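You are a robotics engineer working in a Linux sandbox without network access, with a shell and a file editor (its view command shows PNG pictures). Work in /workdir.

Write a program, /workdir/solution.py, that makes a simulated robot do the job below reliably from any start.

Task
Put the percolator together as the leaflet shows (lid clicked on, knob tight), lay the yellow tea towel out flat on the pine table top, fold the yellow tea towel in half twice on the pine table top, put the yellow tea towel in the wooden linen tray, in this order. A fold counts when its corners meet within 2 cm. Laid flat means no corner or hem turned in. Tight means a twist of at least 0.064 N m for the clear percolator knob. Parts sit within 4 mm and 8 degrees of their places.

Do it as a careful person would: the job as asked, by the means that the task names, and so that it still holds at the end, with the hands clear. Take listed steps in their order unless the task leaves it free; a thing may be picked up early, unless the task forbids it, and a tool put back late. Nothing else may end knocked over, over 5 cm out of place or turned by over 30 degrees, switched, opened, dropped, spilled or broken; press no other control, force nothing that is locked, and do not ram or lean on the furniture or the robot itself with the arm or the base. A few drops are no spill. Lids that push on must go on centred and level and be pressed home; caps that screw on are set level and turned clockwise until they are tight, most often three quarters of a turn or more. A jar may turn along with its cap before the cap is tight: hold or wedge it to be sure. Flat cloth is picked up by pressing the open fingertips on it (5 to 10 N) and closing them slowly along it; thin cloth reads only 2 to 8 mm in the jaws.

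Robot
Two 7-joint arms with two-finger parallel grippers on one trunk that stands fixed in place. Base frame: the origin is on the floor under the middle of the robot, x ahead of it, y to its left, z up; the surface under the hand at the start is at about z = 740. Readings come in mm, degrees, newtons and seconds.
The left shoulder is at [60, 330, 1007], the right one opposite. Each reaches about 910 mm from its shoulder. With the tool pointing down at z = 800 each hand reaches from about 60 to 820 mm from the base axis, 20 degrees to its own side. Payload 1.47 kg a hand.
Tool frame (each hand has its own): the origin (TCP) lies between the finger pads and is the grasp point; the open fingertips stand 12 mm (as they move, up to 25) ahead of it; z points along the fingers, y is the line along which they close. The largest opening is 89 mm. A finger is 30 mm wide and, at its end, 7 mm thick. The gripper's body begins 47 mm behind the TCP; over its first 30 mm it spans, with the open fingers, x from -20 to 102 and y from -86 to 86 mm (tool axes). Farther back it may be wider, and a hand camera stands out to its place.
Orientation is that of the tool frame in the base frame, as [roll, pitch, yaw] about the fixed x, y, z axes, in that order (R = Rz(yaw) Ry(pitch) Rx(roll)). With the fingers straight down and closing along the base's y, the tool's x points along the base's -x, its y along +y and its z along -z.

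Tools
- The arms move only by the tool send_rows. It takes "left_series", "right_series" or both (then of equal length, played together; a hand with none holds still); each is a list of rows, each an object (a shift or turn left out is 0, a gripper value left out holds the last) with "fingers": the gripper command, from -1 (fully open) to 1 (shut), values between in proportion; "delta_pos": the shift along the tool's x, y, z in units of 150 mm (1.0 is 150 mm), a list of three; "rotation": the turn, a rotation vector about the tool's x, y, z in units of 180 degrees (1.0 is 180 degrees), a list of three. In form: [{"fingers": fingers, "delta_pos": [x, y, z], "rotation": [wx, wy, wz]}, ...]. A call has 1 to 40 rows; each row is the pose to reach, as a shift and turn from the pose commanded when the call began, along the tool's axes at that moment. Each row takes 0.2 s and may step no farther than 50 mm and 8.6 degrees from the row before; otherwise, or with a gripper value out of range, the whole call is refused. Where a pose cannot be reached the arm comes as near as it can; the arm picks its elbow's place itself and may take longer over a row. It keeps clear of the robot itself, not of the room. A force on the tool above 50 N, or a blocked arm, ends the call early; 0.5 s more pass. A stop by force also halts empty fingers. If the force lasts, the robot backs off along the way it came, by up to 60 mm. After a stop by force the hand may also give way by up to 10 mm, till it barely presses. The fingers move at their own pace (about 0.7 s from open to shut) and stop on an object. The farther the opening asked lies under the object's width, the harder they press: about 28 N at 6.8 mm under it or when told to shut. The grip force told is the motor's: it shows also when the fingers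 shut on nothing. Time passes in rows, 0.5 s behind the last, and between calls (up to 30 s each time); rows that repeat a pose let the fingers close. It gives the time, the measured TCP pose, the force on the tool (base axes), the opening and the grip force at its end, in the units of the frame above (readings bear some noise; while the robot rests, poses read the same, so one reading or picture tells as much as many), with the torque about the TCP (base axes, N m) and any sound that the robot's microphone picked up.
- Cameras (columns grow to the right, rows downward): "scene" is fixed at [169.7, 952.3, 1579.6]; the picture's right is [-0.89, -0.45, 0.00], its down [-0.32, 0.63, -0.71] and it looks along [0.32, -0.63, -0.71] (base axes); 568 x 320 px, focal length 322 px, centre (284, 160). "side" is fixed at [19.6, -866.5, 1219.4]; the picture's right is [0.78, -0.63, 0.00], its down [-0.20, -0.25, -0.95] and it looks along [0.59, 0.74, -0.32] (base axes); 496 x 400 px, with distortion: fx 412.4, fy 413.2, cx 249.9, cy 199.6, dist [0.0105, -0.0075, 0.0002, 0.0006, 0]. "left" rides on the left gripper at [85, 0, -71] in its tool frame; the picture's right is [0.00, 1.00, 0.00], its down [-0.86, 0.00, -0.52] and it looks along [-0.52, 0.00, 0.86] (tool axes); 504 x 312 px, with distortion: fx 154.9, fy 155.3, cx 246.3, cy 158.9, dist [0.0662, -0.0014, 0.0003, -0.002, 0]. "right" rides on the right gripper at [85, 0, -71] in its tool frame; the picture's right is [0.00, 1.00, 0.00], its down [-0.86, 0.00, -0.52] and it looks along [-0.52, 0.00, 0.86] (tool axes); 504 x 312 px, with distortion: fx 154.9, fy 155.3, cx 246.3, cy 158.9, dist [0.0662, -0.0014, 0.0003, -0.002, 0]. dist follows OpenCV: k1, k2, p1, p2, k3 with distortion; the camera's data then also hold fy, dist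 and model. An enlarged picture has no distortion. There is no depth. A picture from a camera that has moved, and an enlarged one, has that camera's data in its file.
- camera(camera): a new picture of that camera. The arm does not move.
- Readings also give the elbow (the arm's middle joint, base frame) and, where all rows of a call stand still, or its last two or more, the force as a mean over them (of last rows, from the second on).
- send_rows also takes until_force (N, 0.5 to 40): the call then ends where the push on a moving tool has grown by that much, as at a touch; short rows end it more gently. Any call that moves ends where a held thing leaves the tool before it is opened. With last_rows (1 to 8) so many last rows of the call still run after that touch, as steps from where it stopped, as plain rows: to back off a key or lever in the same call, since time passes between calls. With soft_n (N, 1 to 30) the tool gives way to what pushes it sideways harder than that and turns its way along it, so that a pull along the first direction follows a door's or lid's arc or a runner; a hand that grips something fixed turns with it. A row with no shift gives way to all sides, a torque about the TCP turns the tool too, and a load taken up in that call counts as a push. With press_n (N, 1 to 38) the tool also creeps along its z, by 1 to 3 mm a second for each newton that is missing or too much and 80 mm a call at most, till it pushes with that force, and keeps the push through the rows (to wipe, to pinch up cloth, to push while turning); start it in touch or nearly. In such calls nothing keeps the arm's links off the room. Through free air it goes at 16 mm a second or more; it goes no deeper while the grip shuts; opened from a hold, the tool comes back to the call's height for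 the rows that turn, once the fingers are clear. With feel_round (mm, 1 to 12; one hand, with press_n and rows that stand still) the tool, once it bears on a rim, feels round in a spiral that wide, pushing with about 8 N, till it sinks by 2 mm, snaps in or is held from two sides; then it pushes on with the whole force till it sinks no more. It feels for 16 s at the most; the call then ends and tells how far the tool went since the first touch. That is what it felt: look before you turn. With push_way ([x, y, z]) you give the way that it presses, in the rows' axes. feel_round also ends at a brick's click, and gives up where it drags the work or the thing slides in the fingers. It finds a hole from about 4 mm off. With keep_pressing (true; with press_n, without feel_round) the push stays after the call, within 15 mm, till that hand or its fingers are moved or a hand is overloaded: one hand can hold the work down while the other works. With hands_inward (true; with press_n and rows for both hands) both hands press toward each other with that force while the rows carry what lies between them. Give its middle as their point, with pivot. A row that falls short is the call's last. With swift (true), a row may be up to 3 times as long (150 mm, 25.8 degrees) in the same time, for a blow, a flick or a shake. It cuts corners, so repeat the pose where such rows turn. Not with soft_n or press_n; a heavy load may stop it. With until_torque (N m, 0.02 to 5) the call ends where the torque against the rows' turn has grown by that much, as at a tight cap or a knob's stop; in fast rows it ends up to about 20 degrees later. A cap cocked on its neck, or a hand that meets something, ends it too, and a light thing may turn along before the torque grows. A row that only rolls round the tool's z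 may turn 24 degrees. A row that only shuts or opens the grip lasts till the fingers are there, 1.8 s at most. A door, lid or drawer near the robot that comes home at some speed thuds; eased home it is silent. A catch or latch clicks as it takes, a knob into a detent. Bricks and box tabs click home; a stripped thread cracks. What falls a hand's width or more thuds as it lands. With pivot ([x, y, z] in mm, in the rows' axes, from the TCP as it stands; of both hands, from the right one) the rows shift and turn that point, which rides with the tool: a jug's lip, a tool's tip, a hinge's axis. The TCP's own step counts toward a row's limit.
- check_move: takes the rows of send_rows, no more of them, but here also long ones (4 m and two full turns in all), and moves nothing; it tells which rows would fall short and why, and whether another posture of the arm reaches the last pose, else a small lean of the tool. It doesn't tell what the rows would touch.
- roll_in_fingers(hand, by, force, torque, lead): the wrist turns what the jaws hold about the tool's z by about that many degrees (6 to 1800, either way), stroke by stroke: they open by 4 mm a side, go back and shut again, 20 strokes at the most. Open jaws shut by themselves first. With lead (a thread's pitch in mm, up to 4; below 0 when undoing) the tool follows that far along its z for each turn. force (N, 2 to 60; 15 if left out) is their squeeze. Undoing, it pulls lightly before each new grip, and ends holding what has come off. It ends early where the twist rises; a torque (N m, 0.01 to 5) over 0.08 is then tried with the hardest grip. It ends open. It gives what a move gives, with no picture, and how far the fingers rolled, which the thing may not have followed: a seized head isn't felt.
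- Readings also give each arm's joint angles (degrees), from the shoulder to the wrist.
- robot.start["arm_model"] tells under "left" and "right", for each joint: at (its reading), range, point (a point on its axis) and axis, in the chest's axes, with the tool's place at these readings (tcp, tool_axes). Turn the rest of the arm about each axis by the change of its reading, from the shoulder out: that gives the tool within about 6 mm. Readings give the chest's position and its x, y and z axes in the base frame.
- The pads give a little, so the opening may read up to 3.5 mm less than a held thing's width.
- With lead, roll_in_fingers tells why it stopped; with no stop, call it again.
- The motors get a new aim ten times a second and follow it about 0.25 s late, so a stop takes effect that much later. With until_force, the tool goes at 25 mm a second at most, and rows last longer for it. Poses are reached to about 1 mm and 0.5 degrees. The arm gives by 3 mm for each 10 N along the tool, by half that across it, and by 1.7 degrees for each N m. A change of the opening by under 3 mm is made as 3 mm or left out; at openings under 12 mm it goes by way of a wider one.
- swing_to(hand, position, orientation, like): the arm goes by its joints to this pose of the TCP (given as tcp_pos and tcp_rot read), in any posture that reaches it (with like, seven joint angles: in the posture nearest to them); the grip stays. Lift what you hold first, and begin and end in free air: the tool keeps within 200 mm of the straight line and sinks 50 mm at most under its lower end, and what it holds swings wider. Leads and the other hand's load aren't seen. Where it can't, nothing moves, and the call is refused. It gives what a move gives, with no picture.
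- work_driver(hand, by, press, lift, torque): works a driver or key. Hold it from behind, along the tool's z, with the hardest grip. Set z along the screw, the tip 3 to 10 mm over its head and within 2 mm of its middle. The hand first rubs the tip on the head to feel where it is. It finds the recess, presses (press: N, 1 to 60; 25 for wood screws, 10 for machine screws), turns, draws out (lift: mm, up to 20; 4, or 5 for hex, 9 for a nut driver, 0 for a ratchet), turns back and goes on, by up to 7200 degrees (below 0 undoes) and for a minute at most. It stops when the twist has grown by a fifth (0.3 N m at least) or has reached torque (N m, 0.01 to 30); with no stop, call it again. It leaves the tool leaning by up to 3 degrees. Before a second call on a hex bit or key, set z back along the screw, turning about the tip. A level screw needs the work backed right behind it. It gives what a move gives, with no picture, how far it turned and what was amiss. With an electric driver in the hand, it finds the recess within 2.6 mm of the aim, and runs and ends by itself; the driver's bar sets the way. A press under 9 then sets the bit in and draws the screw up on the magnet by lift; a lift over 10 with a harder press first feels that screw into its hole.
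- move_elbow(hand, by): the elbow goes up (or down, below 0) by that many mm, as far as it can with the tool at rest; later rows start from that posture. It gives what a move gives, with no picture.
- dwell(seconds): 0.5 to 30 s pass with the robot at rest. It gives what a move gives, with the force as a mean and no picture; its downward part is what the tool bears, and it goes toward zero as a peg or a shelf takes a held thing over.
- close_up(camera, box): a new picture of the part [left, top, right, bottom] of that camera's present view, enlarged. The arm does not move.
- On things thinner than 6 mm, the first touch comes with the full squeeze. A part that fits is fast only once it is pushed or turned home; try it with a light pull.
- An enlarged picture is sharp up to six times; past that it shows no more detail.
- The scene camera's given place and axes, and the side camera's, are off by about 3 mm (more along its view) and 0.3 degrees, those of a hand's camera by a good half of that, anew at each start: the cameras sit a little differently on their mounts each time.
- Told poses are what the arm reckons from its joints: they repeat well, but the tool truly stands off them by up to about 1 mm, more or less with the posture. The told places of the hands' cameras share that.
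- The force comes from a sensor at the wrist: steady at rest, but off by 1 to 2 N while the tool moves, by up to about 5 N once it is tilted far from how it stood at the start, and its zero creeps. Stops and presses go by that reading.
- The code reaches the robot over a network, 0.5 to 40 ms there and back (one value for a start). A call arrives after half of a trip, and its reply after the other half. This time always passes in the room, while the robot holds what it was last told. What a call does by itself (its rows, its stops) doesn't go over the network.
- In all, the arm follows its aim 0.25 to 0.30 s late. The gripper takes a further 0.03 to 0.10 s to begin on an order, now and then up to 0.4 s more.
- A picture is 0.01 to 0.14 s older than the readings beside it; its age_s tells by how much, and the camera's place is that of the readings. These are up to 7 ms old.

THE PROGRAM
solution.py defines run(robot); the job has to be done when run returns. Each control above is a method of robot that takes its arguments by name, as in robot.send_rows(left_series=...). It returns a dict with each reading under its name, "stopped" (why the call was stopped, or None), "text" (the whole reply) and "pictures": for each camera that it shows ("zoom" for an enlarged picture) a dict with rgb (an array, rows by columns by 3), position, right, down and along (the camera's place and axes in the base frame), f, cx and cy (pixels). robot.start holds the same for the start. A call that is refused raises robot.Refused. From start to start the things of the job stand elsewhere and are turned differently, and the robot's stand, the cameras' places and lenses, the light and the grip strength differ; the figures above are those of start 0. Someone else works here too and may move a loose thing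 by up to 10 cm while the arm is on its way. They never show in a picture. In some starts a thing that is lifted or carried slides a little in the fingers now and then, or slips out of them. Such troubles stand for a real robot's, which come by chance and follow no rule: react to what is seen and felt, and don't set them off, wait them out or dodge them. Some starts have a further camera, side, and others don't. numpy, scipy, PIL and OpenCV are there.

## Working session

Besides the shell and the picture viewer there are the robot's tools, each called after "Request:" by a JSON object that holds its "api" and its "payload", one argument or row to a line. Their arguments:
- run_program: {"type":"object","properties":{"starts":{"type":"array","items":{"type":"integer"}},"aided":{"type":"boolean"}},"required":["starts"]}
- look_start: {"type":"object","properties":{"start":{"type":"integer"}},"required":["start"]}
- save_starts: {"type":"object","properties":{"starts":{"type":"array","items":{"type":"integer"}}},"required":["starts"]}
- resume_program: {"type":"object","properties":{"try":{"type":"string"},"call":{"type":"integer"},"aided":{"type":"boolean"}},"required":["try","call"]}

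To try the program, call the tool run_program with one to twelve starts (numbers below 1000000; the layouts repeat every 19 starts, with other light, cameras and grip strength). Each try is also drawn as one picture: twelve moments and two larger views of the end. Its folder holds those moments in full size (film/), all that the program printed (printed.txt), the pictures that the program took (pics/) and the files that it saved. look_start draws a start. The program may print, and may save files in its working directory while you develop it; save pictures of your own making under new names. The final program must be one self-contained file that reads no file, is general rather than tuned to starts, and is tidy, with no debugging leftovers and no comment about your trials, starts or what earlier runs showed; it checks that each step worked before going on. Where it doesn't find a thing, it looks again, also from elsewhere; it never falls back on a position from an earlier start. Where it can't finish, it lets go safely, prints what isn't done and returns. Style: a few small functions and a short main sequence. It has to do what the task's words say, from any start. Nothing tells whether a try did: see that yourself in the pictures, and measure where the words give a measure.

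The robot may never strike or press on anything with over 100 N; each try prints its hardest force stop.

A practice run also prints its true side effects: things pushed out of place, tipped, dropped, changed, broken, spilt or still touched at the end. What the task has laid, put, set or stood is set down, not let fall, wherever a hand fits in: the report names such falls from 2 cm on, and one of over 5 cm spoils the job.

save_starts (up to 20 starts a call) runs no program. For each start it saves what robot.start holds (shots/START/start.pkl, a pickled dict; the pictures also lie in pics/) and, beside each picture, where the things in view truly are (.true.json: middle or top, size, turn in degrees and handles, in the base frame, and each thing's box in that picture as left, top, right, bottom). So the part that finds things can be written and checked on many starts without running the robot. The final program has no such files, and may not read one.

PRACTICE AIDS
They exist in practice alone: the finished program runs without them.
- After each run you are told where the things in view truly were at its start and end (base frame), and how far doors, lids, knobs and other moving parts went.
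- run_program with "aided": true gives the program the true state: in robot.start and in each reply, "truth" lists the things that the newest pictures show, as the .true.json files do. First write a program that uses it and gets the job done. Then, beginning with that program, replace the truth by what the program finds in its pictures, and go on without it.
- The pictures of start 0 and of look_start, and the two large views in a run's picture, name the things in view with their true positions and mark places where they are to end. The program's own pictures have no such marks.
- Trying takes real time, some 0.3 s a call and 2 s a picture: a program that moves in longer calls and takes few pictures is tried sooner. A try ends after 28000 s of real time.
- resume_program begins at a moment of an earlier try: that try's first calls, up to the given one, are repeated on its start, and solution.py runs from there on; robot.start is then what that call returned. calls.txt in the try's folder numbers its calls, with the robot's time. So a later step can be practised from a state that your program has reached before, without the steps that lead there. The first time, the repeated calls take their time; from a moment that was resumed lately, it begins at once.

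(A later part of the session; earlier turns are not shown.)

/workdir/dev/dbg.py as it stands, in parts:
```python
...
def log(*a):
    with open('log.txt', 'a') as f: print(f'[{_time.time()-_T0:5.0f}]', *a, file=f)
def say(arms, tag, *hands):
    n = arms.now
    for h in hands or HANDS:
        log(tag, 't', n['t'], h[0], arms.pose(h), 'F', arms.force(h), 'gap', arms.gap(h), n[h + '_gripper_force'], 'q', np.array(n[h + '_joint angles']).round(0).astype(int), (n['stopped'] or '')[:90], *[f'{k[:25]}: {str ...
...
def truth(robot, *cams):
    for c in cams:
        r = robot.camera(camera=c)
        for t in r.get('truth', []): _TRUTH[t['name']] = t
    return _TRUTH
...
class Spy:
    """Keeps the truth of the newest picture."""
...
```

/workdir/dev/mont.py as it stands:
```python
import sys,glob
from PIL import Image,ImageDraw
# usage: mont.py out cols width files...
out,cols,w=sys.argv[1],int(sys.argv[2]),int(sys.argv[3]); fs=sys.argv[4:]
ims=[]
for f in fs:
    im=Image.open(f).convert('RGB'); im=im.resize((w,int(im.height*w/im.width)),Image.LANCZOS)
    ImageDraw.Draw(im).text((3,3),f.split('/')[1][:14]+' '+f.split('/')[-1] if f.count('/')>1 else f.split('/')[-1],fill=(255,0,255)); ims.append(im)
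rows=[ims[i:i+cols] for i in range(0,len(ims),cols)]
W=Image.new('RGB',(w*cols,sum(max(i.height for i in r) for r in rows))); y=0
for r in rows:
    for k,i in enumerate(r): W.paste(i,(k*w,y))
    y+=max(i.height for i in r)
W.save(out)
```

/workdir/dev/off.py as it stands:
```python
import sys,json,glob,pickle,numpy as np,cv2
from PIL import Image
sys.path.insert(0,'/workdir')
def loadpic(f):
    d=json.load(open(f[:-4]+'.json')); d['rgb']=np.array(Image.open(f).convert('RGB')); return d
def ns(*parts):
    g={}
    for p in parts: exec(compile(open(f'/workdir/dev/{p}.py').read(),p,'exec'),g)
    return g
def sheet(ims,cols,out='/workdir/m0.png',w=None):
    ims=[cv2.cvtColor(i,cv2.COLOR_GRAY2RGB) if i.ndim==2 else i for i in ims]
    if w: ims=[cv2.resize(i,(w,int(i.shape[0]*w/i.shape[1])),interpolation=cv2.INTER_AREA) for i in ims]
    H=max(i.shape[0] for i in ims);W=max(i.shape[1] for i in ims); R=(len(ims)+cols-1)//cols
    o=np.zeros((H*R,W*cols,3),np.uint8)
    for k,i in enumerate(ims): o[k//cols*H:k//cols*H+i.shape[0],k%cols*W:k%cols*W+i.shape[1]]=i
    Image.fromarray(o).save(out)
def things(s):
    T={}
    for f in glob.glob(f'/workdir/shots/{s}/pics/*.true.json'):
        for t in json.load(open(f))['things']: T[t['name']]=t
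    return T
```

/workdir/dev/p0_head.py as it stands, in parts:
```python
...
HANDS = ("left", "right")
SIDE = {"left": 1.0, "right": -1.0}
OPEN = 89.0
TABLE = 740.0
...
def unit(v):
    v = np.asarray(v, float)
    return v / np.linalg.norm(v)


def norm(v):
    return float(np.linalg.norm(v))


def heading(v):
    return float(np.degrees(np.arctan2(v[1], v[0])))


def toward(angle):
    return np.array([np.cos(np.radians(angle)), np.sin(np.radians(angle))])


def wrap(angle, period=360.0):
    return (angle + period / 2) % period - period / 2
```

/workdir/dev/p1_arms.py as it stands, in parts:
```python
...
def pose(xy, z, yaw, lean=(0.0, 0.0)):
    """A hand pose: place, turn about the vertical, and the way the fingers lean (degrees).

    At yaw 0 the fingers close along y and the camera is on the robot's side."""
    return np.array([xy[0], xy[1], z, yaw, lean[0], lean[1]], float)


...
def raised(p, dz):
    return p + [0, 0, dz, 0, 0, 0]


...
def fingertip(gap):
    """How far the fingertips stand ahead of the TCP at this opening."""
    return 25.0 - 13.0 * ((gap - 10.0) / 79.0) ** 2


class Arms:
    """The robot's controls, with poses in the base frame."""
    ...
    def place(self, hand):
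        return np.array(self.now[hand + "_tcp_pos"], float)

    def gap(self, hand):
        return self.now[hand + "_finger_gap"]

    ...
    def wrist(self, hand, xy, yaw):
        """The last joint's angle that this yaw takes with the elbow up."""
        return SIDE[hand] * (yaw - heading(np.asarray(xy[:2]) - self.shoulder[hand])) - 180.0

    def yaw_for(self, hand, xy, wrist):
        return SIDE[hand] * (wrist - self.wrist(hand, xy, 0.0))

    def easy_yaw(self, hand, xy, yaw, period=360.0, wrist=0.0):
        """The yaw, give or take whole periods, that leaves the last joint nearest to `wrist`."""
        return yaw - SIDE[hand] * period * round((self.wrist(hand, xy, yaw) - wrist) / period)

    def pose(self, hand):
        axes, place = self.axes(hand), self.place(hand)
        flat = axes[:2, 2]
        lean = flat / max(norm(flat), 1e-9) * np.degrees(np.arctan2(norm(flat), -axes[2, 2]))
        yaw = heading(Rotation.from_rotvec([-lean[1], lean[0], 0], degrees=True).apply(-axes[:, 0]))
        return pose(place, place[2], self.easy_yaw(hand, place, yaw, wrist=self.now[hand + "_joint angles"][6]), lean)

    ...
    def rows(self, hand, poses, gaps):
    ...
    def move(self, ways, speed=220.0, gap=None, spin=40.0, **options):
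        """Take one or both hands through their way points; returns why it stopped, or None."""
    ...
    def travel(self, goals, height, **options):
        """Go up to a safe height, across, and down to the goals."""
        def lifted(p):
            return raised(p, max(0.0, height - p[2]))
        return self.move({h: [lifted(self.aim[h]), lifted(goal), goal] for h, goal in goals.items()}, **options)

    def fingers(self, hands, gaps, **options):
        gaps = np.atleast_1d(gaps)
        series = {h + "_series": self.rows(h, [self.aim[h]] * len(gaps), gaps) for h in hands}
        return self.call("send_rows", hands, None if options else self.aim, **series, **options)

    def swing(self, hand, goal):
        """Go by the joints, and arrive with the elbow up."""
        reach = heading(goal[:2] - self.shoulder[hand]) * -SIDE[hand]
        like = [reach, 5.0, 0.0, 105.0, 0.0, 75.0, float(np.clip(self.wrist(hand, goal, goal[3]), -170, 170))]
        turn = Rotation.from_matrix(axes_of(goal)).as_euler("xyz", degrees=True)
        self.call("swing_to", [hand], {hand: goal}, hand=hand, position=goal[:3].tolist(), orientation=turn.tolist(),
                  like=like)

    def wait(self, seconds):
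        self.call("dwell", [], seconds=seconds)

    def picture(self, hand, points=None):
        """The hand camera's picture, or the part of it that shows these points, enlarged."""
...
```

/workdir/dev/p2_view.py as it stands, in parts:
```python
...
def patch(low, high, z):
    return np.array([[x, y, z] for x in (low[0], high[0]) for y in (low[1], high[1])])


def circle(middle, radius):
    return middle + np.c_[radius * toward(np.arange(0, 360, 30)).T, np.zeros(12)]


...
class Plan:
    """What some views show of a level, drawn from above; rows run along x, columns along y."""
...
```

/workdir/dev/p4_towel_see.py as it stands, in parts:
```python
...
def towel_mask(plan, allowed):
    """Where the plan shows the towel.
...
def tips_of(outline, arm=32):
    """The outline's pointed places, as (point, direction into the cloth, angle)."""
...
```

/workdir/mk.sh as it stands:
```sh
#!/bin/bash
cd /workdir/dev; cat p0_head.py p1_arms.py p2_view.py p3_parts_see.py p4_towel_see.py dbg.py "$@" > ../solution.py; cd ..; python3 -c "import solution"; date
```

View /workdir/m0.png

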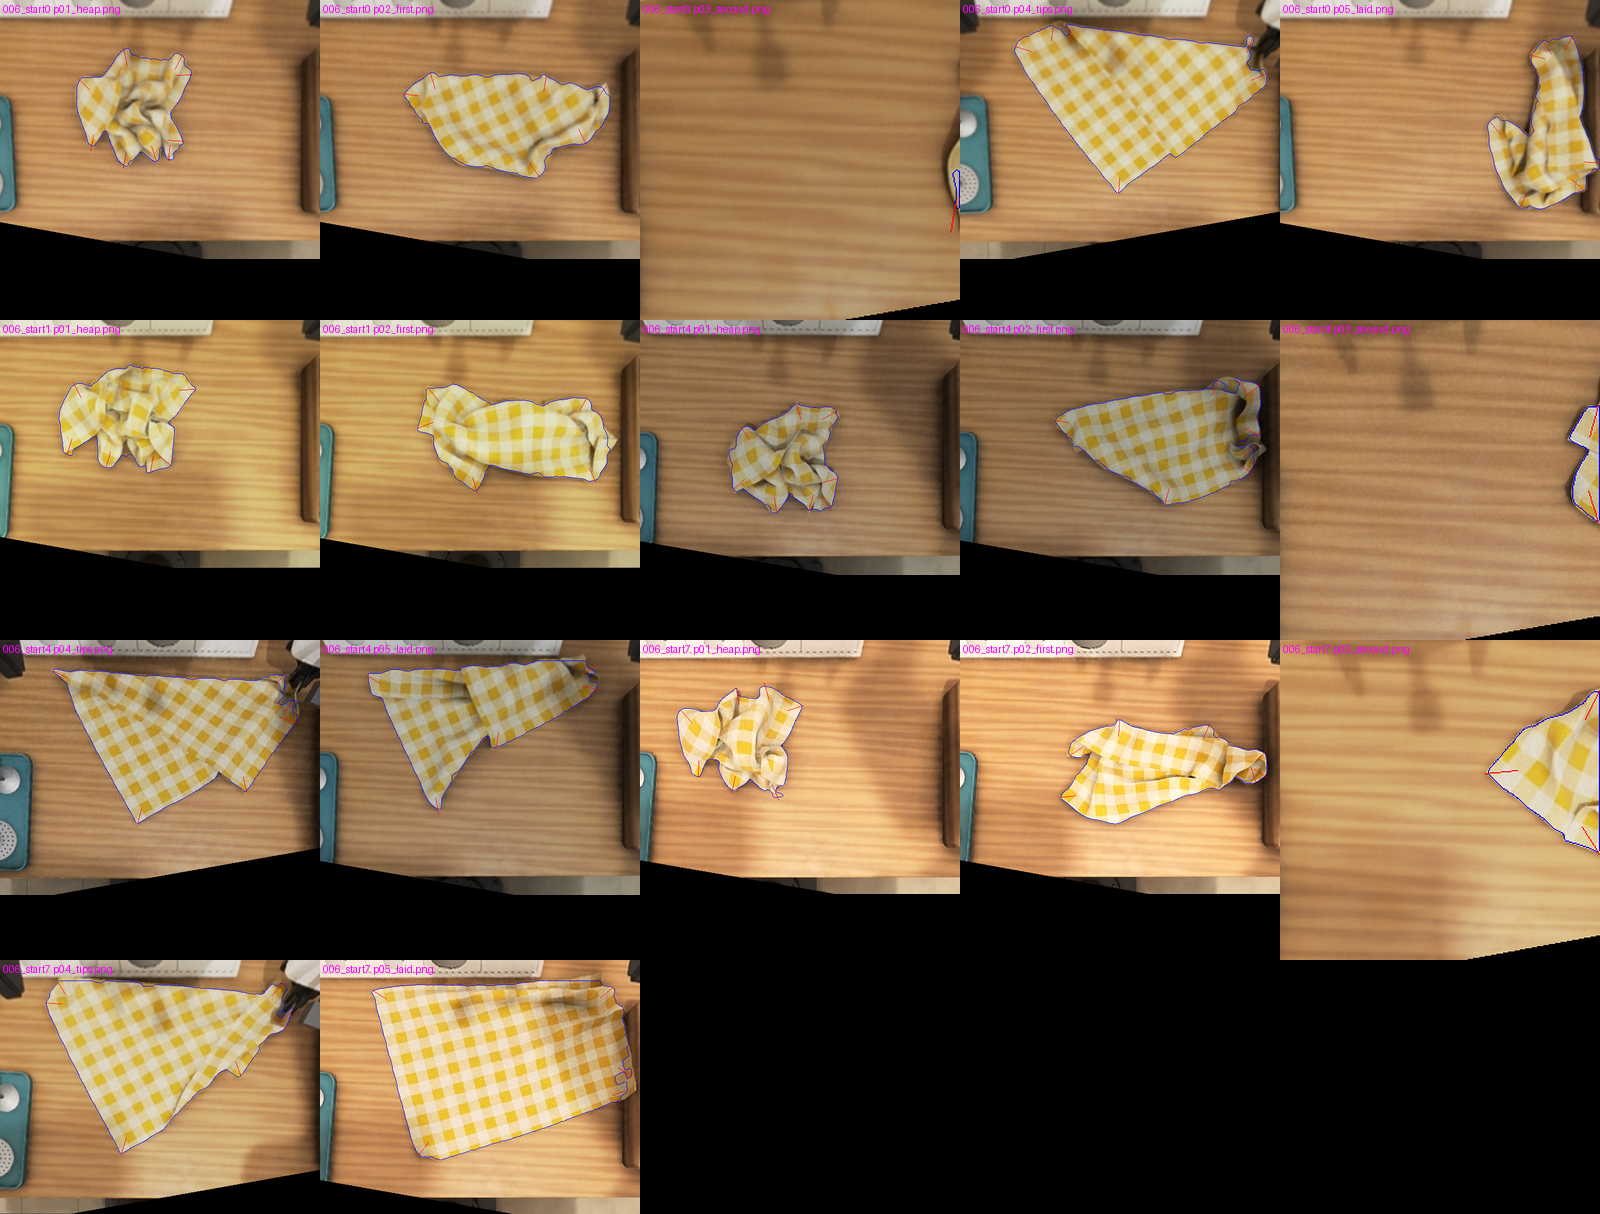

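```bash
cd /workdir/dev; cat kin.py; cat > t5.py <<'EOF'
from off import *
print('s  x0  y0 | dr.right dr.x | pot x y handle  pot-yL | foot min, foot-x0, leaf y yaw| tray x y yaw  left edge, gap')
for s in range(19):
    T=things(s); D=T['draining tray']; P=T.get('percolator pot'); F=T.get('percolator leaflet'); L=T.get('wooden linen tray'); tb=T.get('pine table top')
    a=np.radians(D['yaw']+90); yL=D['centre'][1]-135*np.cos(a)-105*abs(np.sin(a))
    x0=tb['top'][0]-405 if tb else 0; y0=tb['top'][1] if tb else 0
    h=np.radians(P['yaw']); ax=np.array(P['centre'][:2])-10*np.array([np.cos(h),np.sin(h)])
    o=f"{s:2d} {x0:.0f} {y0:4.0f} | {yL:4.0f} {D['centre'][0]:.0f} | {ax[0]:.0f} {ax[1]:.0f} {P['yaw']:5.0f} {ax[1]-yL:4.0f} |"
    if F: 
        b=np.radians(F['yaw']+90); f=F['centre'][0]-96.5; o+=f" {f:.0f} {f-210*abs(np.sin(b)):.0f} {f-x0:.0f} {F['centre'][1]:4.0f} {F['yaw']+90:3.0f} |"
    if L:
        b=np.radians(L['yaw']+90); e=L['centre'][1]+112.5*np.cos(b)+142.5*abs(np.sin(b)); o+=f" {L['centre'][0]:.0f} {L['centre'][1]:.0f} {L['yaw']+90:3.0f} {e:.0f} {yL-e:.0f}"
    print(o)
names={}
for s in range(19):
    T=things(s); tb=T.get('pine table top')
    if not tb: continue
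    for n,t in T.items():
        c=t.get('centre',t.get('top'))
        if c and c[1]<tb['top'][1]-150 and 'linen' not in n and 'towel' not in n: names.setdefault(n,[]).append((int(c[0]-tb['top'][0]+405),int(c[1]-tb['top'][1]+497),int(c[2]),t.get('size')))
for n,v in names.items(): print(n,v[:2],len(v))
EOF
python3 t5.py
```

```text
import numpy as np,pickle
from scipy.spatial.transform import Rotation as Rot
S=pickle.load(open('/workdir/shots/0/start.pkl','rb'))
def fk(h,q,S=S):
    m=S['arm_model'][h]; R=np.eye(3); t=np.array(S['chest position'],float); pts=[];axs=[]
    for a,p,ax,qi in zip(m['at'],m['point'],m['axis'],q):
        p=np.array(p);ax=np.array(ax)/np.linalg.norm(ax)
        pts.append(R@p+t); axs.append(R@ax)
        Ri=Rot.from_rotvec(ax*np.radians(qi-a)).as_matrix()
        t=t+R@(p-Ri@p); R=R@Ri
    return R@np.array(m['tcp'])+t,R@np.array(m['tool_axes']).T,np.array(pts),np.array(axs)
def ik(h,p,R,q0,it=100,pref=None):
    q=np.array(q0,float); rg=np.array(S['arm_model'][h]['range'])
    for i in range(it):
        t,Rt,pts,axs=fk(h,q)
        e=np.r_[(np.array(p)-t)/300,Rot.from_matrix(R@Rt.T).as_rotvec()]
        J=np.vstack([np.cross(axs,t-pts).T/300,axs.T])
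        Ji=J.T@np.linalg.inv(J@J.T+1e-3*np.eye(6))
        dq=Ji@e
        if pref is not None: dq+=(np.eye(7)-Ji@J)@np.radians(np.array(pref)-q)*np.array([0,0,1,0,1,0,0])@(np.eye(7)-Ji@J)*0.3
        dq*=min(1,0.3/max(1e-9,np.abs(dq).max()))
        q=np.clip(q+np.degrees(dq),rg[:,0],rg[:,1])
    return q,np.linalg.norm(e[:3])*300,np.degrees(np.linalg.norm(e[3:]))
s  x0  y0 | dr.right dr.x | pot x y handle  pot-yL | foot min, foot-x0, leaf y yaw| tray x y yaw  left edge, gap
 0 265   98 |  275 415 | 645 462  -110  188 | 674 674 408   98   0 | 506 -154  -2 -37 311
 1 0    0 |  263 343 | 585 436   -15  173 | 564 545 564  111  -5 | 448 -256   8 -125 388
 2 215  -52 |   81 373 | 569 293    85  212 | 427 -305  24 -144 226
 3 265   -2 |  164 406 | 647 370   130  207 |
 4 265   -2 |  171 387 | 591 322   -53  151 | 670 666 404  -23  -1 | 485 -324   5 -200 371
 5 215   98 |  281 341 | 566 428   156  147 | 618 614 402  105   1 | 436 -236  -4 -114 395
 6 215  -52 |  128 343 | 588 324   137  196 | 590 583 376  -55  -2 | 396 -347   4 -225 353
 7 215   -2 |  144 343 | 592 280   156  136 | 600 590 386  -21  -3 | 399 -338  -8 -207 351
 8 215   -2 |  172 340 | 550 365     5  193 | 594 579 378   -3   4 | 447 -363  -1 -248 420
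 9 215   -2 |  144 358 | 575 343     6  199 | 580 569 364   32  -3 | 409 -358   2 -241 385
10 215   -2 |  155 349 | 592 328  -130  173 | 604 596 388  -25  -2 | 379 -332   5 -208 362
11 215   98 |  245 373 | 589 474    75  230 | 616 613 402   83  -1 | 406 -227   0 -114 359
12 215   -2 |  198 344 | 554 346   -48  149 | 624 624 408   -2   0 | 452 -253   7 -124 322
13 215   48 |  220 346 | 541 274   103   54 | 624 624 408   48   0 | 421 -290  -7 -161 381
14 215   98 |  269 378 | 593 468   -95  199 | 574 537 358  143  10 | 430 -255  -7 -126 395
15 265   -2 |  121 405 | 605 256    86  135 | 463 -290  11 -152 274
16 215   -2 |  195 345 | 593 321   -80  126 | 624 624 408   -2   0 | 416 -283 -26 -119 314
17 215   48 |  243 337 | 543 430   -40  187 | 600 589 384   47  -3 | 386 -236  -6 -109 352
18 0    0 |  268 344 | 597 476  -137  208 | 570 541 570  105   8 | 378 -229  -2 -112 380
```

```bash
cd /workdir/dev; cat > e9.py <<'EOF'
def run(robot):
    a = Arms(Spy(robot)); a.swing('left', pose((380, 330), 1080, 45)); a.swing('right', pose((380, -330), 1080, -45))
    a.move({'right': pose((420, -560), 1150, -90)})
    for t in a.robot.camera(camera='right')['truth']: log(t['name'], t.get('centre', t.get('top')), t.get('size'))
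    def probe(h, p):
        r = robot.check_move(**{h + '_series': a.rows(h, [p], [None])})
        log(h, p, r['text'][:160].replace('\n', ' '))
    a.move({'right': pose((380, -330), 900, -90)})
    for y in (-330, -260):
        for x in (280, 265, 250, 235, 220): probe('right', pose((x, y), 765, -90))
    for z in (1000, 1100, 1150):
        for x in (260, 230, 200): probe('right', pose((x, -330), z, -90))
    a.move({'right': pose((300, -650), 1000, -110)})
    a.move({'left': pose((420, 100), 1100, 20)})
    for y in (-200, -270, -340):
        for z in (1250, 1310): probe('left', pose((420, y), z, 0, 55 * unit(np.array([420, y]) - a.shoulder['left'])))
    for x, y in ((260, -200), (260, -300), (400, -200), (400, -300), (550, -100), (550, -200)): probe('left', pose((x, y), 765, 20))
    robot.camera(camera='scene')
EOF
cd ..; ./mk.sh e9.py
```

```text
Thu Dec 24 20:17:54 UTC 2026
```

Request:
{"api": "run_program", "payload": {
  "starts": [13],
  "aided": true
}}

```text
start 13: the program ran to its end; ended at 14 s after 40 calls; force stops 0; side effects: none; picture: runs/017_start13/film.png
truly, at the start (base frame, mm): percolator pot middle [539.0, 284.0, 802.0], turned 103.0 degrees; pump stem middle [396.0, 270.0, 808.0], turned -95.0 degrees; grounds basket middle [401.0, 363.0, 764.0], turned -95.0 degrees; spreader plate middle [288.0, 294.0, 750.0], turned -95.0 degrees; percolator lid middle [302.0, 418.0, 756.0], turned -95.0 degrees; clear percolator knob middle [412.0, 451.0, 758.0], turned -95.0 degrees; yellow tea towel middle [446.0, 49.0, 768.0], its own corners [[354.0, -13.0, 741.0], [435.0, 108.0, 741.0], [387.0, 149.0, 741.0], [505.0, -71.0, 741.0]], 21% lying open; pine table top top [620.0, 48.0, 740.0], turned 90.0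 degrees; linen box top [421.0, -290.0, 746.0], turned -97.0 degrees; wooden linen tray middle [421.0, -290.0, 762.0], turned -97.0 degrees; percolator leaflet middle [720.0, 48.0, 873.0], turned -90.0 degrees; draining tray middle [346.0, 364.0, 746.0], turned -95.0 degrees
truly, at the end (base frame, mm): percolator pot middle [539.0, 284.0, 802.0], turned 103.0 degrees; pump stem middle [396.0, 270.0, 808.0], turned -95.0 degrees; grounds basket middle [401.0, 363.0, 764.0], turned -95.0 degrees; spreader plate middle [288.0, 294.0, 750.0], turned -95.0 degrees; percolator lid middle [302.0, 418.0, 756.0], turned -95.0 degrees; clear percolator knob middle [412.0, 451.0, 758.0], turned -95.0 degrees; yellow tea towel middle [446.0, 49.0, 768.0], its own corners [[354.0, -13.0, 741.0], [435.0, 108.0, 741.0], [387.0, 149.0, 741.0], [505.0, -71.0, 741.0]], 21% lying open; pine table top top [620.0, 48.0, 740.0], turned 90.0 degrees; linen box top [421.0, -290.0, 746.0], turned -97.0 degrees; ginger tin middle [385.0, -685.0, 778.0], turned -95.0 degrees; paprika tin middle [390.0, -780.0, 778.0], turned -86.0 degrees; nutmeg tin middle [465.0, -685.0, 778.0], turned -84.0 degrees; oregano tin middle [470.0, -780.0, 778.0], turned -93.0 degrees; moving label middle [605.0, -665.0, 815.0], turned -90.0 degrees; allspice tin middle [555.0, -790.0, 778.0], turned -88.0 degrees; label feeder middle [631.0, -665.0, 777.0], turned -90.0 degrees
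```

```bash
cd /workdir; cut -c9-230 runs/017_start13/log.txt | sed 's/  */ /g'; ls runs/017_start13/pics; python3 dev/mont.py m0.png 2 760 runs/017_start13/pics/0[0-9][1-9]_right.png runs/017_start13/pics/040_scene.png
```

```text
percolator pot [539.0, 284.0, 802.0] [145.0, 92.0, 125.0]
pump stem [396.0, 270.0, 808.0] [50.0, 50.0, 128.0]
grounds basket [401.0, 363.0, 764.0] [73.0, 73.0, 40.0]
spreader plate [288.0, 294.0, 750.0] [75.0, 75.0, 12.0]
percolator lid [302.0, 418.0, 756.0] [90.0, 90.0, 25.0]
clear percolator knob [412.0, 451.0, 758.0] [41.0, 41.0, 29.0]
yellow tea towel [446.0, 49.0, 768.0] None
pine table top [620.0, 48.0, 740.0] [995.0, 810.0]
linen box [421.0, -290.0, 746.0] [213.0, 273.0]
draining tray [346.0, 364.0, 746.0] [270.0, 210.0, 12.0]
ginger tin [385.0, -685.0, 778.0] [57.0, 35.0, 76.0]
nutmeg tin [465.0, -685.0, 778.0] [57.0, 35.0, 76.0]
moving label [605.0, -665.0, 815.0] [76.0, 114.0, 0.0]
paprika tin [390.0, -780.0, 778.0] [57.0, 35.0, 76.0]
oregano tin [470.0, -780.0, 778.0] [57.0, 35.0, 76.0]
label feeder [631.0, -665.0, 777.0] [120.0, 118.0, 75.0]
right [ 280. -330. 765. -90. 0. 0.] every row is in reach
right [ 265. -330. 765. -90. 0. 0.] every row is in reach
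right [ 250. -330. 765. -90. 0. 0.] every row is in reach
right [ 235. -330. 765. -90. 0. 0.] right hand would fall short: row 1 (row 1: the arm would meet the robot's body; short by 11.0 mm and 0.0 degrees; another posture of the arm reaches the last po
right [ 220. -330. 765. -90. 0. 0.] right hand would fall short: row 1 (row 1: joint 4 at its end (1 is at the shoulder); short by 18.0 mm and 0.0 degrees; another posture of the arm reaches the l
right [ 280. -260. 765. -90. 0. 0.] every row is in reach
right [ 265. -260. 765. -90. 0. 0.] every row is in reach
right [ 250. -260. 765. -90. 0. 0.] every row is in reach
right [ 235. -260. 765. -90. 0. 0.] every row is in reach
right [ 220. -260. 765. -90. 0. 0.] right hand would fall short: row 1 (row 1: the arm would meet the robot's body; short by 11.0 mm and 0.0 degrees; another posture of the arm reaches the last po
right [ 260. -330. 1000. -90. 0. 0.] every row is in reach
right [ 230. -330. 1000. -90. 0. 0.] every row is in reach
right [ 200. -330. 1000. -90. 0. 0.] every row is in reach
right [ 260. -330. 1100. -90. 0. 0.] every row is in reach
right [ 230. -330. 1100. -90. 0. 0.] every row is in reach
right [ 200. -330. 1100. -90. 0. 0.] every row is in reach
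right [ 260. -330. 1150. -90. 0. 0.] every row is in reach
right [ 230. -330. 1150. -90. 0. 0.] every row is in reach
right [ 200. -330. 1150. -90. 0. 0.] every row is in reach
left [ 420. -200. 1250. 0. 30.9 -45.5] every row is in reach
left [ 420. -200. 1310. 0. 30.9 -45.5] every row is in reach
left [ 420. -270. 1250. 0. 28.3 -47.2] every row is in reach
left [ 420. -270. 1310. 0. 28.3 -47.2] every row is in reach
left [ 420. -340. 1250. 0. 26. -48.4] every row is in reach
left [ 420. -340. 1310. 0. 26. -48.4] every row is in reach
left [ 260. -200. 765. 20. 0. 0.] every row is in reach
left [ 260. -300. 765. 20. 0. 0.] every row is in reach
left [ 400. -200. 765. 20. 0. 0.] every row is in reach
left [ 400. -300. 765. 20. 0. 0.] every row is in reach
left [ 550. -100. 765. 20. 0. 0.] every row is in reach
left [ 550. -200. 765. 20. 0. 0.] every row is in reach
000_left.json
000_left.png
000_right.json
000_right.png
000_scene.json
000_scene.png
000_side.json
000_side.png
006_right.json
006_right.png
042_scene.json
042_scene.pngTraceback (most recent call last):
  File "/workdir/dev/mont.py", line 7, in <module>
    im=Image.open(f).convert('RGB'); im=im.resize((w,int(im.height*w/im.width)),Image.LANCZOS)
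       ~~~~~~~~~~^^^
    fp = builtins.open(filename, "rb")
FileNotFoundError: [Errno 2] No such file or directory: 'runs/017_start13/pics/040_scene.png'
```

View /workdir/m0.png

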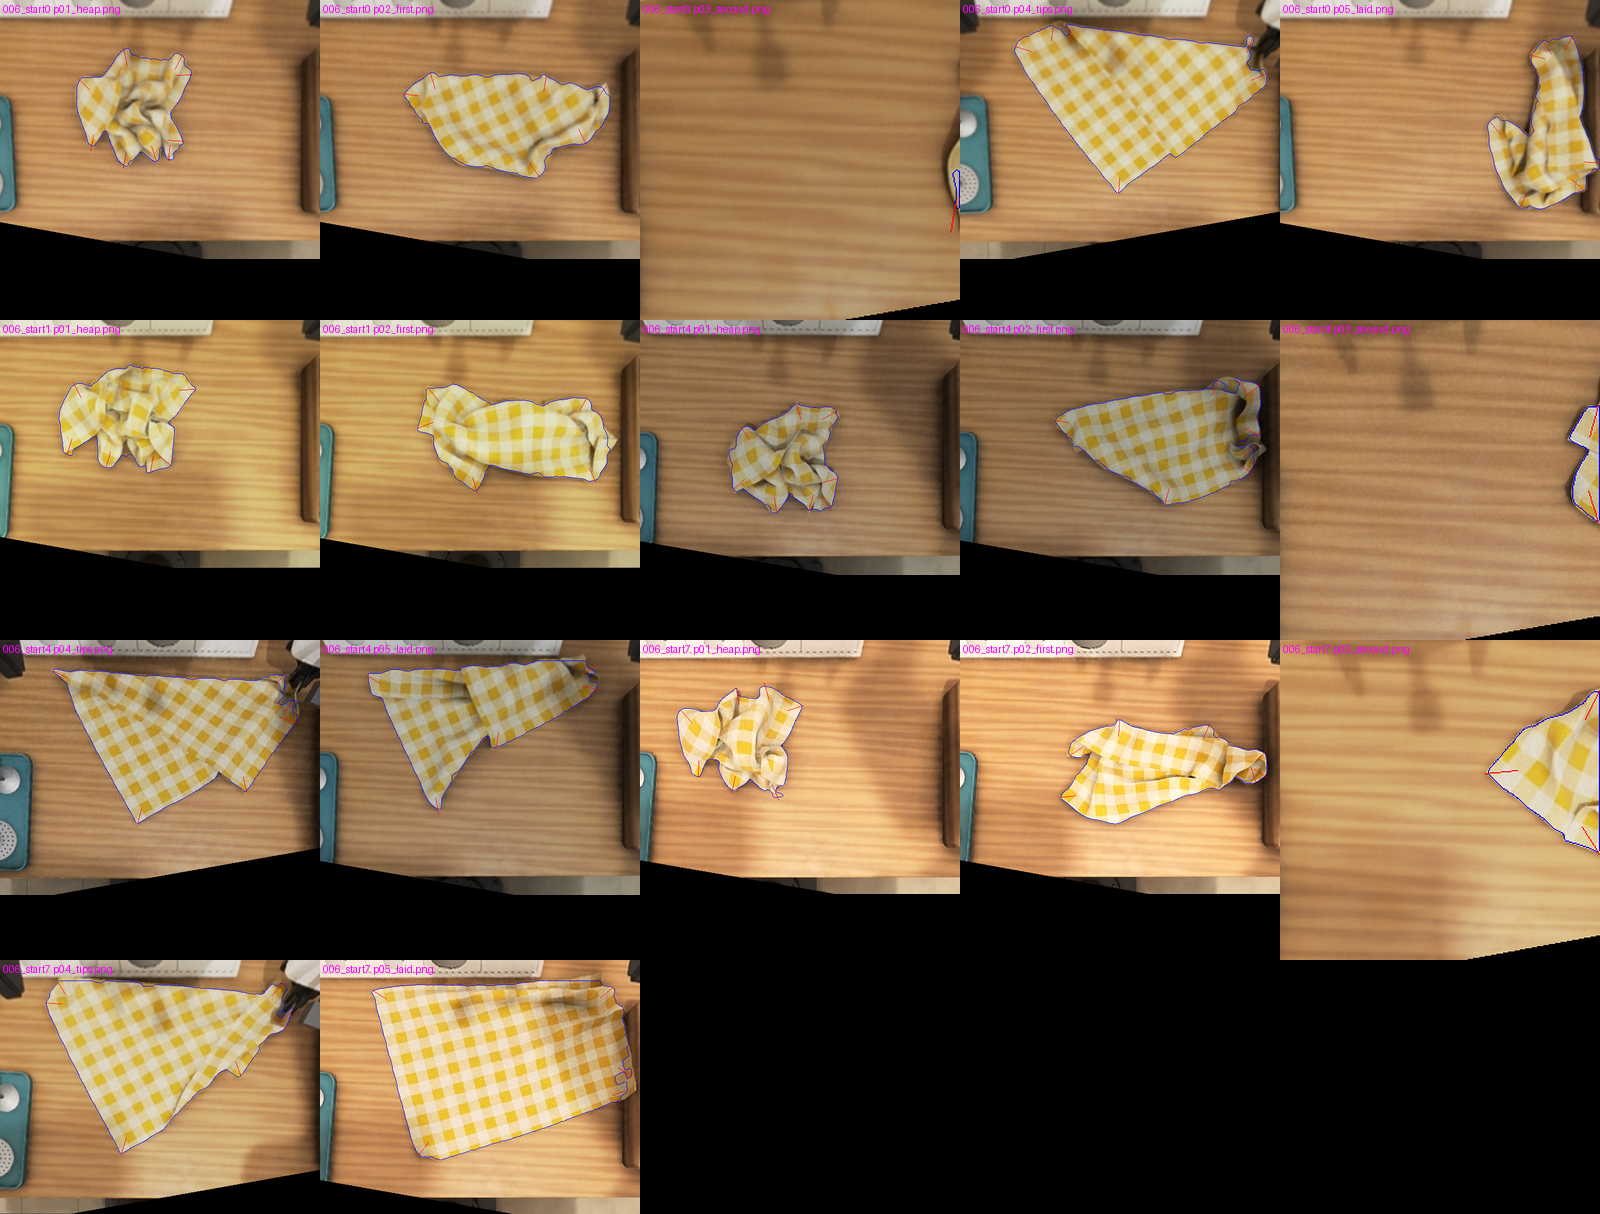

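```bash
cd /workdir/dev
cat > p6_towel.py <<'EOF'
# ---------------------------------------------------------------- handling the towel

LONG, SHORT = 420.0, 336.0
OTHER = {"left": "right", "right": "left"}
BITE = 28.0


class Towel:
    """Both hands' work on the towel, within the clear part of the table from `low` to `high`."""

    def __init__(self, arms, low, high):
        self.arms, self.low, self.high = arms, np.array(low, float), np.array(high, float)
        self.mid = (self.low + self.high) / 2
        self.near_hem = max(self.low[0] + 18.0, 240.0)
        self.inward = {}

    def usable(self, hand, xy, yaw):
        """The nearest yaw that the wrist can take there."""
        return self.arms.yaw_for(hand, xy, np.clip(self.arms.wrist(hand, xy, yaw), -165.0, 165.0))

    def park(self, hand):
        self.arms.travel({hand: pose((300, 520 * SIDE[hand]), TABLE + 340, 70 * SIDE[hand])}, TABLE + 260, gap=OPEN)

    def look(self, hand, tag, centre=None, height=TABLE + 420):
        centre = self.mid if centre is None else centre
        xy = centre + [55.0, 0.0]
        goal = pose(xy, height, self.usable(hand, xy, 0.0), (-11.0, 0.0))
        self.arms.travel({hand: goal}, TABLE + 260, gap=OPEN)
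        low, high = self.low - [10, 40], self.high + [10, 40]
        plan = Plan([self.arms.picture(hand, patch(low, high, TABLE))], low, high, TABLE + 1)
        mask = towel_mask(plan, (plan.xy[..., 0] > self.low[0] + 2) & (plan.xy[..., 0] < self.high[0] - 2))
        outline = plan.outline(mask)
        tips = tips_of(outline)
        draw(self, plan, mask, outline, tips, tag)  #DBG
        return outline, tips

    def spot(self, hand, edge, inward, depth=BITE, wrist=-90.0):
        """The pose for a pinch that takes in this much cloth from a place on its border."""
        xy = edge + depth * toward(inward)
        yaw = self.arms.easy_yaw(hand, xy, inward + 90.0, 180.0, wrist)
        self.inward[hand] = inward - yaw
        return pose(xy, TABLE, yaw)

    def pinch(self, spots, gap=2 * BITE):
        arms = self.arms
        spots = {h: raised(p, fingertip(gap)) for h, p in spots.items()}
        arms.travel({h: raised(p, 25) for h, p in spots.items()}, TABLE + 200, gap=gap)
        arms.move({h: raised(p, 3) for h, p in spots.items()}, speed=25, until_force=7)
        arms.fingers(spots, [gap, gap, gap, 0, 0], press_n=7)
        say(arms, 'shut', *spots)  #DBG
        arms.move({h: raised(arms.aim[h], 25) for h in spots}, speed=60)
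        return all(self.holds(h) for h in spots)

    def holds(self, hand):
        return self.arms.gap(hand) > 0.9

    def release(self, hands, gap=70.0):
        self.arms.fingers(hands, gap)
        self.arms.move({h: raised(self.arms.aim[h], 110) for h in hands}, speed=100)

    def facing(self, hand, xy, inward):
        """The yaw at which the held cloth leaves the hand in this direction."""
        now = self.arms.aim[hand][3]
        return self.usable(hand, xy, now + wrap(inward - self.inward[hand] - now))

    def trail(self, hand):
        """Let the towel hang from one hand, then draw it over the table: its lowest corner comes last."""
        arms, side = self.arms, SIDE[hand]

        def at(across, height, lean):
            xy = np.array([self.low[0] + 200.0, self.mid[1] + side * across])
            return pose(xy, TABLE + height, self.usable(hand, xy, 30.0 * side), lean * unit(xy - arms.shoulder[hand]))

        arms.move({hand: [raised(arms.aim[hand], 200), at(-190, 570, 55)]})
        arms.wait(1.0)
        say(arms, 'hang', hand); towel_truth(arms, 'scene', 'side')  #DBG
        arms.move({hand: [at(-170, 520, 48), at(130, 270, 0), at(250, 230, 0)]}, speed=130)

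    def abreast(self, x, height, width, inward, y=None):
        """Poses for the hands side by side; the cloth leaves the left one in the direction `inward`."""
        places = {h: np.array([x, (self.mid[1] if y is None else y) + SIDE[h] * width / 2]) for h in HANDS}
        return {h: pose(xy, TABLE + height, self.facing(h, xy, SIDE[h] * inward)) for h, xy in places.items()}

    def stretch(self, inward, most):
        """Lift the towel between the hands and draw it taut; returns how far apart they get."""
        arms, x = self.arms, self.low[0] + 170.0
        width = min(norm(arms.place("left") - arms.place("right")), 280.0)
        arms.travel(self.abreast(x, 380, width, inward), TABLE + 200, speed=150)
        arms.move(self.abreast(x, 380, most, inward), speed=25, until_force=2.5)
        say(arms, 'taut'); towel_truth(arms, 'scene', 'side')  #DBG
        return norm(arms.place("left") - arms.place("right"))

    def lay(self, width, length, inward):
        """Draw the hanging towel over the table's front edge, and down flat behind it."""
        edge, end = self.low[0], self.near_hem + length
        way = [self.abreast(x, height, width, inward) for x, height in (
            (edge - 15, 380), (edge - 15, length - 50), (edge + 140, 130), (end - 40, 45), (end, 29))]
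        self.arms.move({h: [poses[h] for poses in way] for h in HANDS}, speed=120)
        say(self.arms, 'laid')  #DBG
EOF
cat > tw.py <<'EOF'
_N = [0]
def towel_truth(arms, *cams):
    for c in cams:
        try: arms.robot.camera(camera=c)
        except Exception: continue
    return true_corners(arms)
def true_corners(arms):
    for t in arms.robot.seen:
        if t['name'] == 'yellow tea towel':
            log('   true', np.array(t['own_corners']).astype(int).tolist(), 'open', t['lies_open'], 'top', t['top_z']); return np.array(t['own_corners'])
def draw(tw, plan, mask, outline, tips, tag):
    c = true_corners(tw.arms) if hasattr(tw.arms.robot, 'seen') else None
    _N[0] += 1
    np.savez_compressed(f'q{_N[0]:02d}_{tag}.npz', rgb=plan.rgb, seen=plan.seen, low=plan.low, zone=np.r_[tw.low, tw.high], true=c if c is not None else np.zeros(0))
    im = plan.rgb.copy()
    q = np.clip(((outline - plan.low) / plan.cell).round().astype(int), 0, np.array(im.shape[:2]) - 1); im[q[:, 0], q[:, 1]] = (0, 0, 255)
    px = lambda w: tuple(int(k) for k in ((w[:2] - plan.low) / plan.cell)[::-1])
    for p, d, a in tips: cv2.line(im, px(p), px(p + 30 * d), (255, 0, 0), 1)
    for k in ([] if c is None else c): cv2.circle(im, px(k), 5, (0, 120, 0) if k[2] < 748 else (255, 0, 255), 2)
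    cv2.imwrite(f'p{_N[0]:02d}_{tag}.png', im[::-1, ::-1, ::-1])
    log(tag, 'area', round(mask.sum() / LONG / SHORT, 3), [(p.round().astype(int).tolist(), int(heading(d)), int(o)) for p, d, o in tips if o < 115])
def true_zone(a, robot, move=True):
    T = {t['name']: t for t in robot.start['truth']}
    a.swing('left', pose((380, 330), 1080, 45)); a.swing('right', pose((380, -330), 1080, -45))
    T.update(truth(robot, 'right', 'left'))
    a.move({'right': pose((430, -50), 1100, -20)}); T.update(truth(robot, 'right'))
    x0 = T['pine table top']['top'][0] - 405
    D = T['draining tray']; ang = np.radians(D['yaw'] + 90)
    left = min(D['centre'][1] - 135 * np.cos(ang) - 105 * abs(np.sin(ang)), T['percolator pot']['centre'][1] - 145)
    width = min(550, left - (T['pine table top']['top'][1] - 497 - 150 + 225))
    L = T['linen box']; c = np.array(L['top'][:2]); ang = L['yaw'] + 90
    g = c + toward(ang - 90) * 109.5
    yaw = a.easy_yaw('right', g, ang, 180, wrist=0)
    if move:
        a.travel({'right': pose(g, 785, yaw)}, 900, gap=45); a.fingers(['right'], 0)
        a.move({'right': pose([x0 + 180, left - width - 222], 786, yaw - ang)}, speed=100); a.fingers(['right'], 45); a.move({'right': raised(a.aim['right'], 120)})
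    F = T['percolator leaflet']; c = np.array(F['centre'][:2]); foot = c[0] - 96.5; ang = F['yaw'] + 90
    front = foot - 210 * abs(np.sin(np.radians(ang))); want = max(x0 + 18, 240) + 380
    if front < want and move:
        goal = min(foot + 40, max(want, foot + 3))
        def at(x, zz): return {h: pose((x, c[1] - 30 + 110 * SIDE[h]), zz, 20 * SIDE[h]) for h in HANDS}
        x = foot - 140 * abs(np.sin(np.radians(ang))) - 30
        a.travel(at(x, 772), 950, gap=0); a.move(at(goal - 13, 772), speed=50); a.move(at(goal - 30, 950))
        front = goal
    tw = Towel(a, (x0, left - width), (front, left)); log('zone', tw.low, tw.high); tw.park('left')
    return tw
def rough(tw):
    a = tw.arms; hand = 'right'
    outline, tips = tw.look(hand, 'heap')
    c = outline.mean(0); far = outline[np.argmax(np.linalg.norm(outline - c, axis=1))]
    tw.pinch({hand: tw.spot(hand, far, heading(c - far), 35)}, 70)
    for k in range(4):
        tw.trail(hand); other = OTHER[hand]
        outline, tips = tw.look(other, 'trail', tw.mid + [0, 110 * SIDE[other]])
        tip = max(tips, key=lambda t: t[0][1] * SIDE[other])
        if not tw.pinch({other: tw.spot(other, tip[0], heading(tip[1]))}):
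            log('MISS'); tw.park(other); continue
        w = tw.stretch(-90, 520); log('WIDTH', w)
        if w > 465 or k == 3: break
        a.move(tw.abreast(tw.low[0] + 170, 380, 240, -90)); a.fingers([hand], OPEN); tw.park(hand); hand = other
    tw.lay(w - 12, 262, -90)
    tw.release(['left'])
    outline, tips = tw.look('left', 'diag', tw.mid + [0, 60])
    X = a.place('right')[:2]
    near = [t for t in tips if t[0][0] < X[0] - 150]
    tip = min(near, key=lambda t: abs(norm(t[0] - X) - 400))
    tw.pinch({'left': tw.spot('left', tip[0], heading(tip[1]))})
    def saw(hl, hr, width): return {h: tw.abreast(tw.low[0] + 170, z, width, -135)[h] for h, z in zip(HANDS, (hl, hr))}
    a.move(saw(120, 430, 190), speed=150); a.move(saw(430, 430, 250), speed=150)
    w = tw.stretch(-135, 420); log('WIDTH', w)
    tw.lay(w - 8, 315, -135); tw.release(HANDS); tw.park('left')
    return tw.look('right', 'rough')
EOF
cat > e10.py <<'EOF'
def run(robot):
    a = Arms(Spy(robot)); tw = true_zone(a, robot); rough(tw)
EOF
cd ..; ./mk.sh p6_towel.py tw.py e10.py
```

```text
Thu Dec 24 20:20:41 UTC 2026
```

Request:
{"api": "run_program", "payload": {
  "starts": [0,7,12],
  "aided": true
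}}

```text
start 0: the program ran to its end; ended at 255 s after 116 calls; force stops 0; side effects: linen box was pushed out of place; picture: runs/018_start0/film.png
truly, at the start (base frame, mm): percolator pot middle [642.0, 453.0, 802.0], turned -110.0 degrees; pump stem middle [478.0, 328.0, 808.0], turned -87.0 degrees; grounds basket middle [470.0, 421.0, 764.0], turned -87.0 degrees; spreader plate middle [367.0, 337.0, 750.0], turned -87.0 degrees; percolator lid middle [365.0, 462.0, 756.0], turned -87.0 degrees; clear percolator knob middle [468.0, 510.0, 758.0], turned -87.0 degrees; yellow tea towel middle [495.0, 66.0, 764.0], its own corners [[411.0, -12.0, 741.0], [472.0, 118.0, 741.0], [432.0, 136.0, 741.0], [576.0, -43.0, 741.0]], 21% lying open; pine table top top [670.0, 98.0, 740.0], turned 90.0 degrees; linen box top [506.0, -154.0, 746.0], turned -92.0 degrees; wooden linen tray middle [506.0, -154.0, 762.0], turned -92.0 degrees; draining tray middle [415.0, 415.0, 746.0], turned -87.0 degrees; percolator leaflet middle [770.0, 98.0, 873.0], turned -90.0 degrees
truly, at the end (base frame, mm): percolator pot middle [642.0, 453.0, 802.0], turned -110.0 degrees; pump stem middle [478.0, 328.0, 808.0], turned -87.0 degrees; grounds basket middle [470.0, 421.0, 764.0], turned -87.0 degrees; spreader plate middle [367.0, 337.0, 750.0], turned -87.0 degrees; percolator lid middle [365.0, 462.0, 756.0], turned -87.0 degrees; clear percolator knob middle [468.0, 510.0, 758.0], turned -87.0 degrees; yellow tea towel middle [486.0, -28.0, 744.0], its own corners [[341.0, -247.0, 741.0], [412.0, 151.0, 741.0], [617.0, 155.0, 768.0], [572.0, -153.0, 757.0]], 75% lying open; pine table top top [670.0, 98.0, 740.0], turned 90.0 degrees; linen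 box top [445.0, -389.0, 746.0], turned -90.0 degrees; draining tray middle [415.0, 415.0, 746.0], turned -87.0 degrees; percolator leaflet middle [770.0, 98.0, 873.0], turned -90.0 degrees

start 7: the program crashed; ended at 217 s after 102 calls; force stops 0; side effects: linen box was pushed out of place; check towel is still touched; picture: runs/018_start7/film.png
truly, at the start (base frame, mm): percolator pot middle [583.0, 284.0, 802.0], turned 156.0 degrees; pump stem middle [394.0, 192.0, 808.0], turned -94.0 degrees; grounds basket middle [398.0, 285.0, 764.0], turned -94.0 degrees; spreader plate middle [286.0, 215.0, 750.0], turned -94.0 degrees; percolator lid middle [299.0, 340.0, 756.0], turned -94.0 degrees; clear percolator knob middle [408.0, 374.0, 758.0], turned -94.0 degrees; yellow tea towel middle [450.0, -7.0, 768.0], its own corners [[366.0, -70.0, 741.0], [448.0, 29.0, 741.0], [396.0, 70.0, 741.0], [527.0, -123.0, 741.0]], 20% lying open; pine table top top [620.0, -2.0, 740.0], turned 90.0 degrees; linen box top [399.0, -338.0, 746.0], turned -98.0 degrees; draining tray middle [343.0, 286.0, 746.0], turned -94.0 degrees; percolator leaflet middle [697.0, -21.0, 873.0], turned -93.0 degrees; wooden linen tray middle [399.0, -338.0, 762.0], turned -98.0 degrees
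truly, at the end (base frame, mm): percolator pot middle [583.0, 284.0, 802.0], turned 156.0 degrees; pump stem middle [394.0, 192.0, 808.0], turned -94.0 degrees; grounds basket middle [398.0, 285.0, 764.0], turned -94.0 degrees; spreader plate middle [286.0, 215.0, 750.0], turned -94.0 degrees; percolator lid middle [299.0, 340.0, 756.0], turned -94.0 degrees; clear percolator knob middle [408.0, 374.0, 758.0], turned -94.0 degrees; yellow tea towel middle [189.0, -342.0, 726.0], its own corners [[216.0, -416.0, 693.0], [206.0, -379.0, 482.0], [173.0, -248.0, 598.0], [199.0, -346.0, 984.0]], 9% lying open; pine table top top [620.0, -2.0, 740.0], turned 90.0 degrees; linen box top [396.0, -524.0, 746.0], turned -90.0 degrees; wooden linen tray middle [396.0, -524.0, 762.0], turned -90.0 degrees; percolator leaflet middle [717.0, -18.0, 873.0], turned -90.0 degrees
Traceback (most recent call last):
  File "solution.py", line 629, in run
    a = Arms(Spy(robot)); tw = true_zone(a, robot); rough(tw)
                                                    ~~~~~^^^^
  File "solution.py", line 618, in rough
    outline, tips = tw.look('left', 'diag', tw.mid + [0, 60])
                    ~~~~~~~^^^^^^^^^^^^^^^^^^^^^^^^^^^^^^^^^^
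  File "solution.py", line 488, in look
    outline = plan.outline(mask)
  File "solution.py", line 271, in outline
    loop = max(loops, key=len)[:, 0, ::-1] * self.cell + self.low
           ~~~^^^^^^^^^^^^^^^^
ValueError: max() iterable argument is empty

start 12: the program ran to its end; ended at 182 s after 78 calls; force stops 0; side effects: linen box was pushed out of place; picture: runs/018_start12/film.png
truly, at the start (base frame, mm): percolator pot middle [561.0, 339.0, 802.0], turned -48.0 degrees; pump stem middle [406.0, 251.0, 808.0], turned -87.0 degrees; grounds basket middle [399.0, 343.0, 764.0], turned -87.0 degrees; spreader plate middle [296.0, 260.0, 750.0], turned -87.0 degrees; percolator lid middle [293.0, 385.0, 756.0], turned -87.0 degrees; clear percolator knob middle [397.0, 432.0, 758.0], turned -87.0 degrees; yellow tea towel middle [452.0, -18.0, 765.0], its own corners [[366.0, -88.0, 741.0], [435.0, 27.0, 743.0], [410.0, 65.0, 742.0], [537.0, -123.0, 741.0]], 21% lying open; pine table top top [620.0, -2.0, 740.0], turned 90.0 degrees; linen box top [452.0, -253.0, 746.0], turned -83.0 degrees; wooden linen tray middle [452.0, -253.0, 762.0], turned -83.0 degrees; draining tray middle [344.0, 338.0, 746.0], turned -87.0 degrees; percolator leaflet middle [720.0, -2.0, 873.0], turned -90.0 degrees
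truly, at the end (base frame, mm): percolator pot middle [561.0, 339.0, 802.0], turned -48.0 degrees; pump stem middle [406.0, 251.0, 808.0], turned -87.0 degrees; grounds basket middle [399.0, 343.0, 764.0], turned -87.0 degrees; spreader plate middle [296.0, 260.0, 750.0], turned -87.0 degrees; percolator lid middle [293.0, 385.0, 756.0], turned -87.0 degrees; clear percolator knob middle [397.0, 432.0, 758.0], turned -87.0 degrees; yellow tea towel middle [449.0, -55.0, 746.0], its own corners [[409.0, 0.0, 742.0], [365.0, 19.0, 747.0], [223.0, -122.0, 741.0], [545.0, -237.0, 774.0]], 57% lying open; pine table top top [620.0, -2.0, 740.0], turned 90.0 degrees; linen box top [396.0, -469.0, 746.0], turned -90.0 degrees; draining tray middle [344.0, 338.0, 746.0], turned -87.0 degrees; percolator leaflet middle [720.0, -2.0, 873.0], turned -90.0 degrees; nylon bearing ring middle [555.0, 655.0, 744.0], turned -90.0 degrees
```

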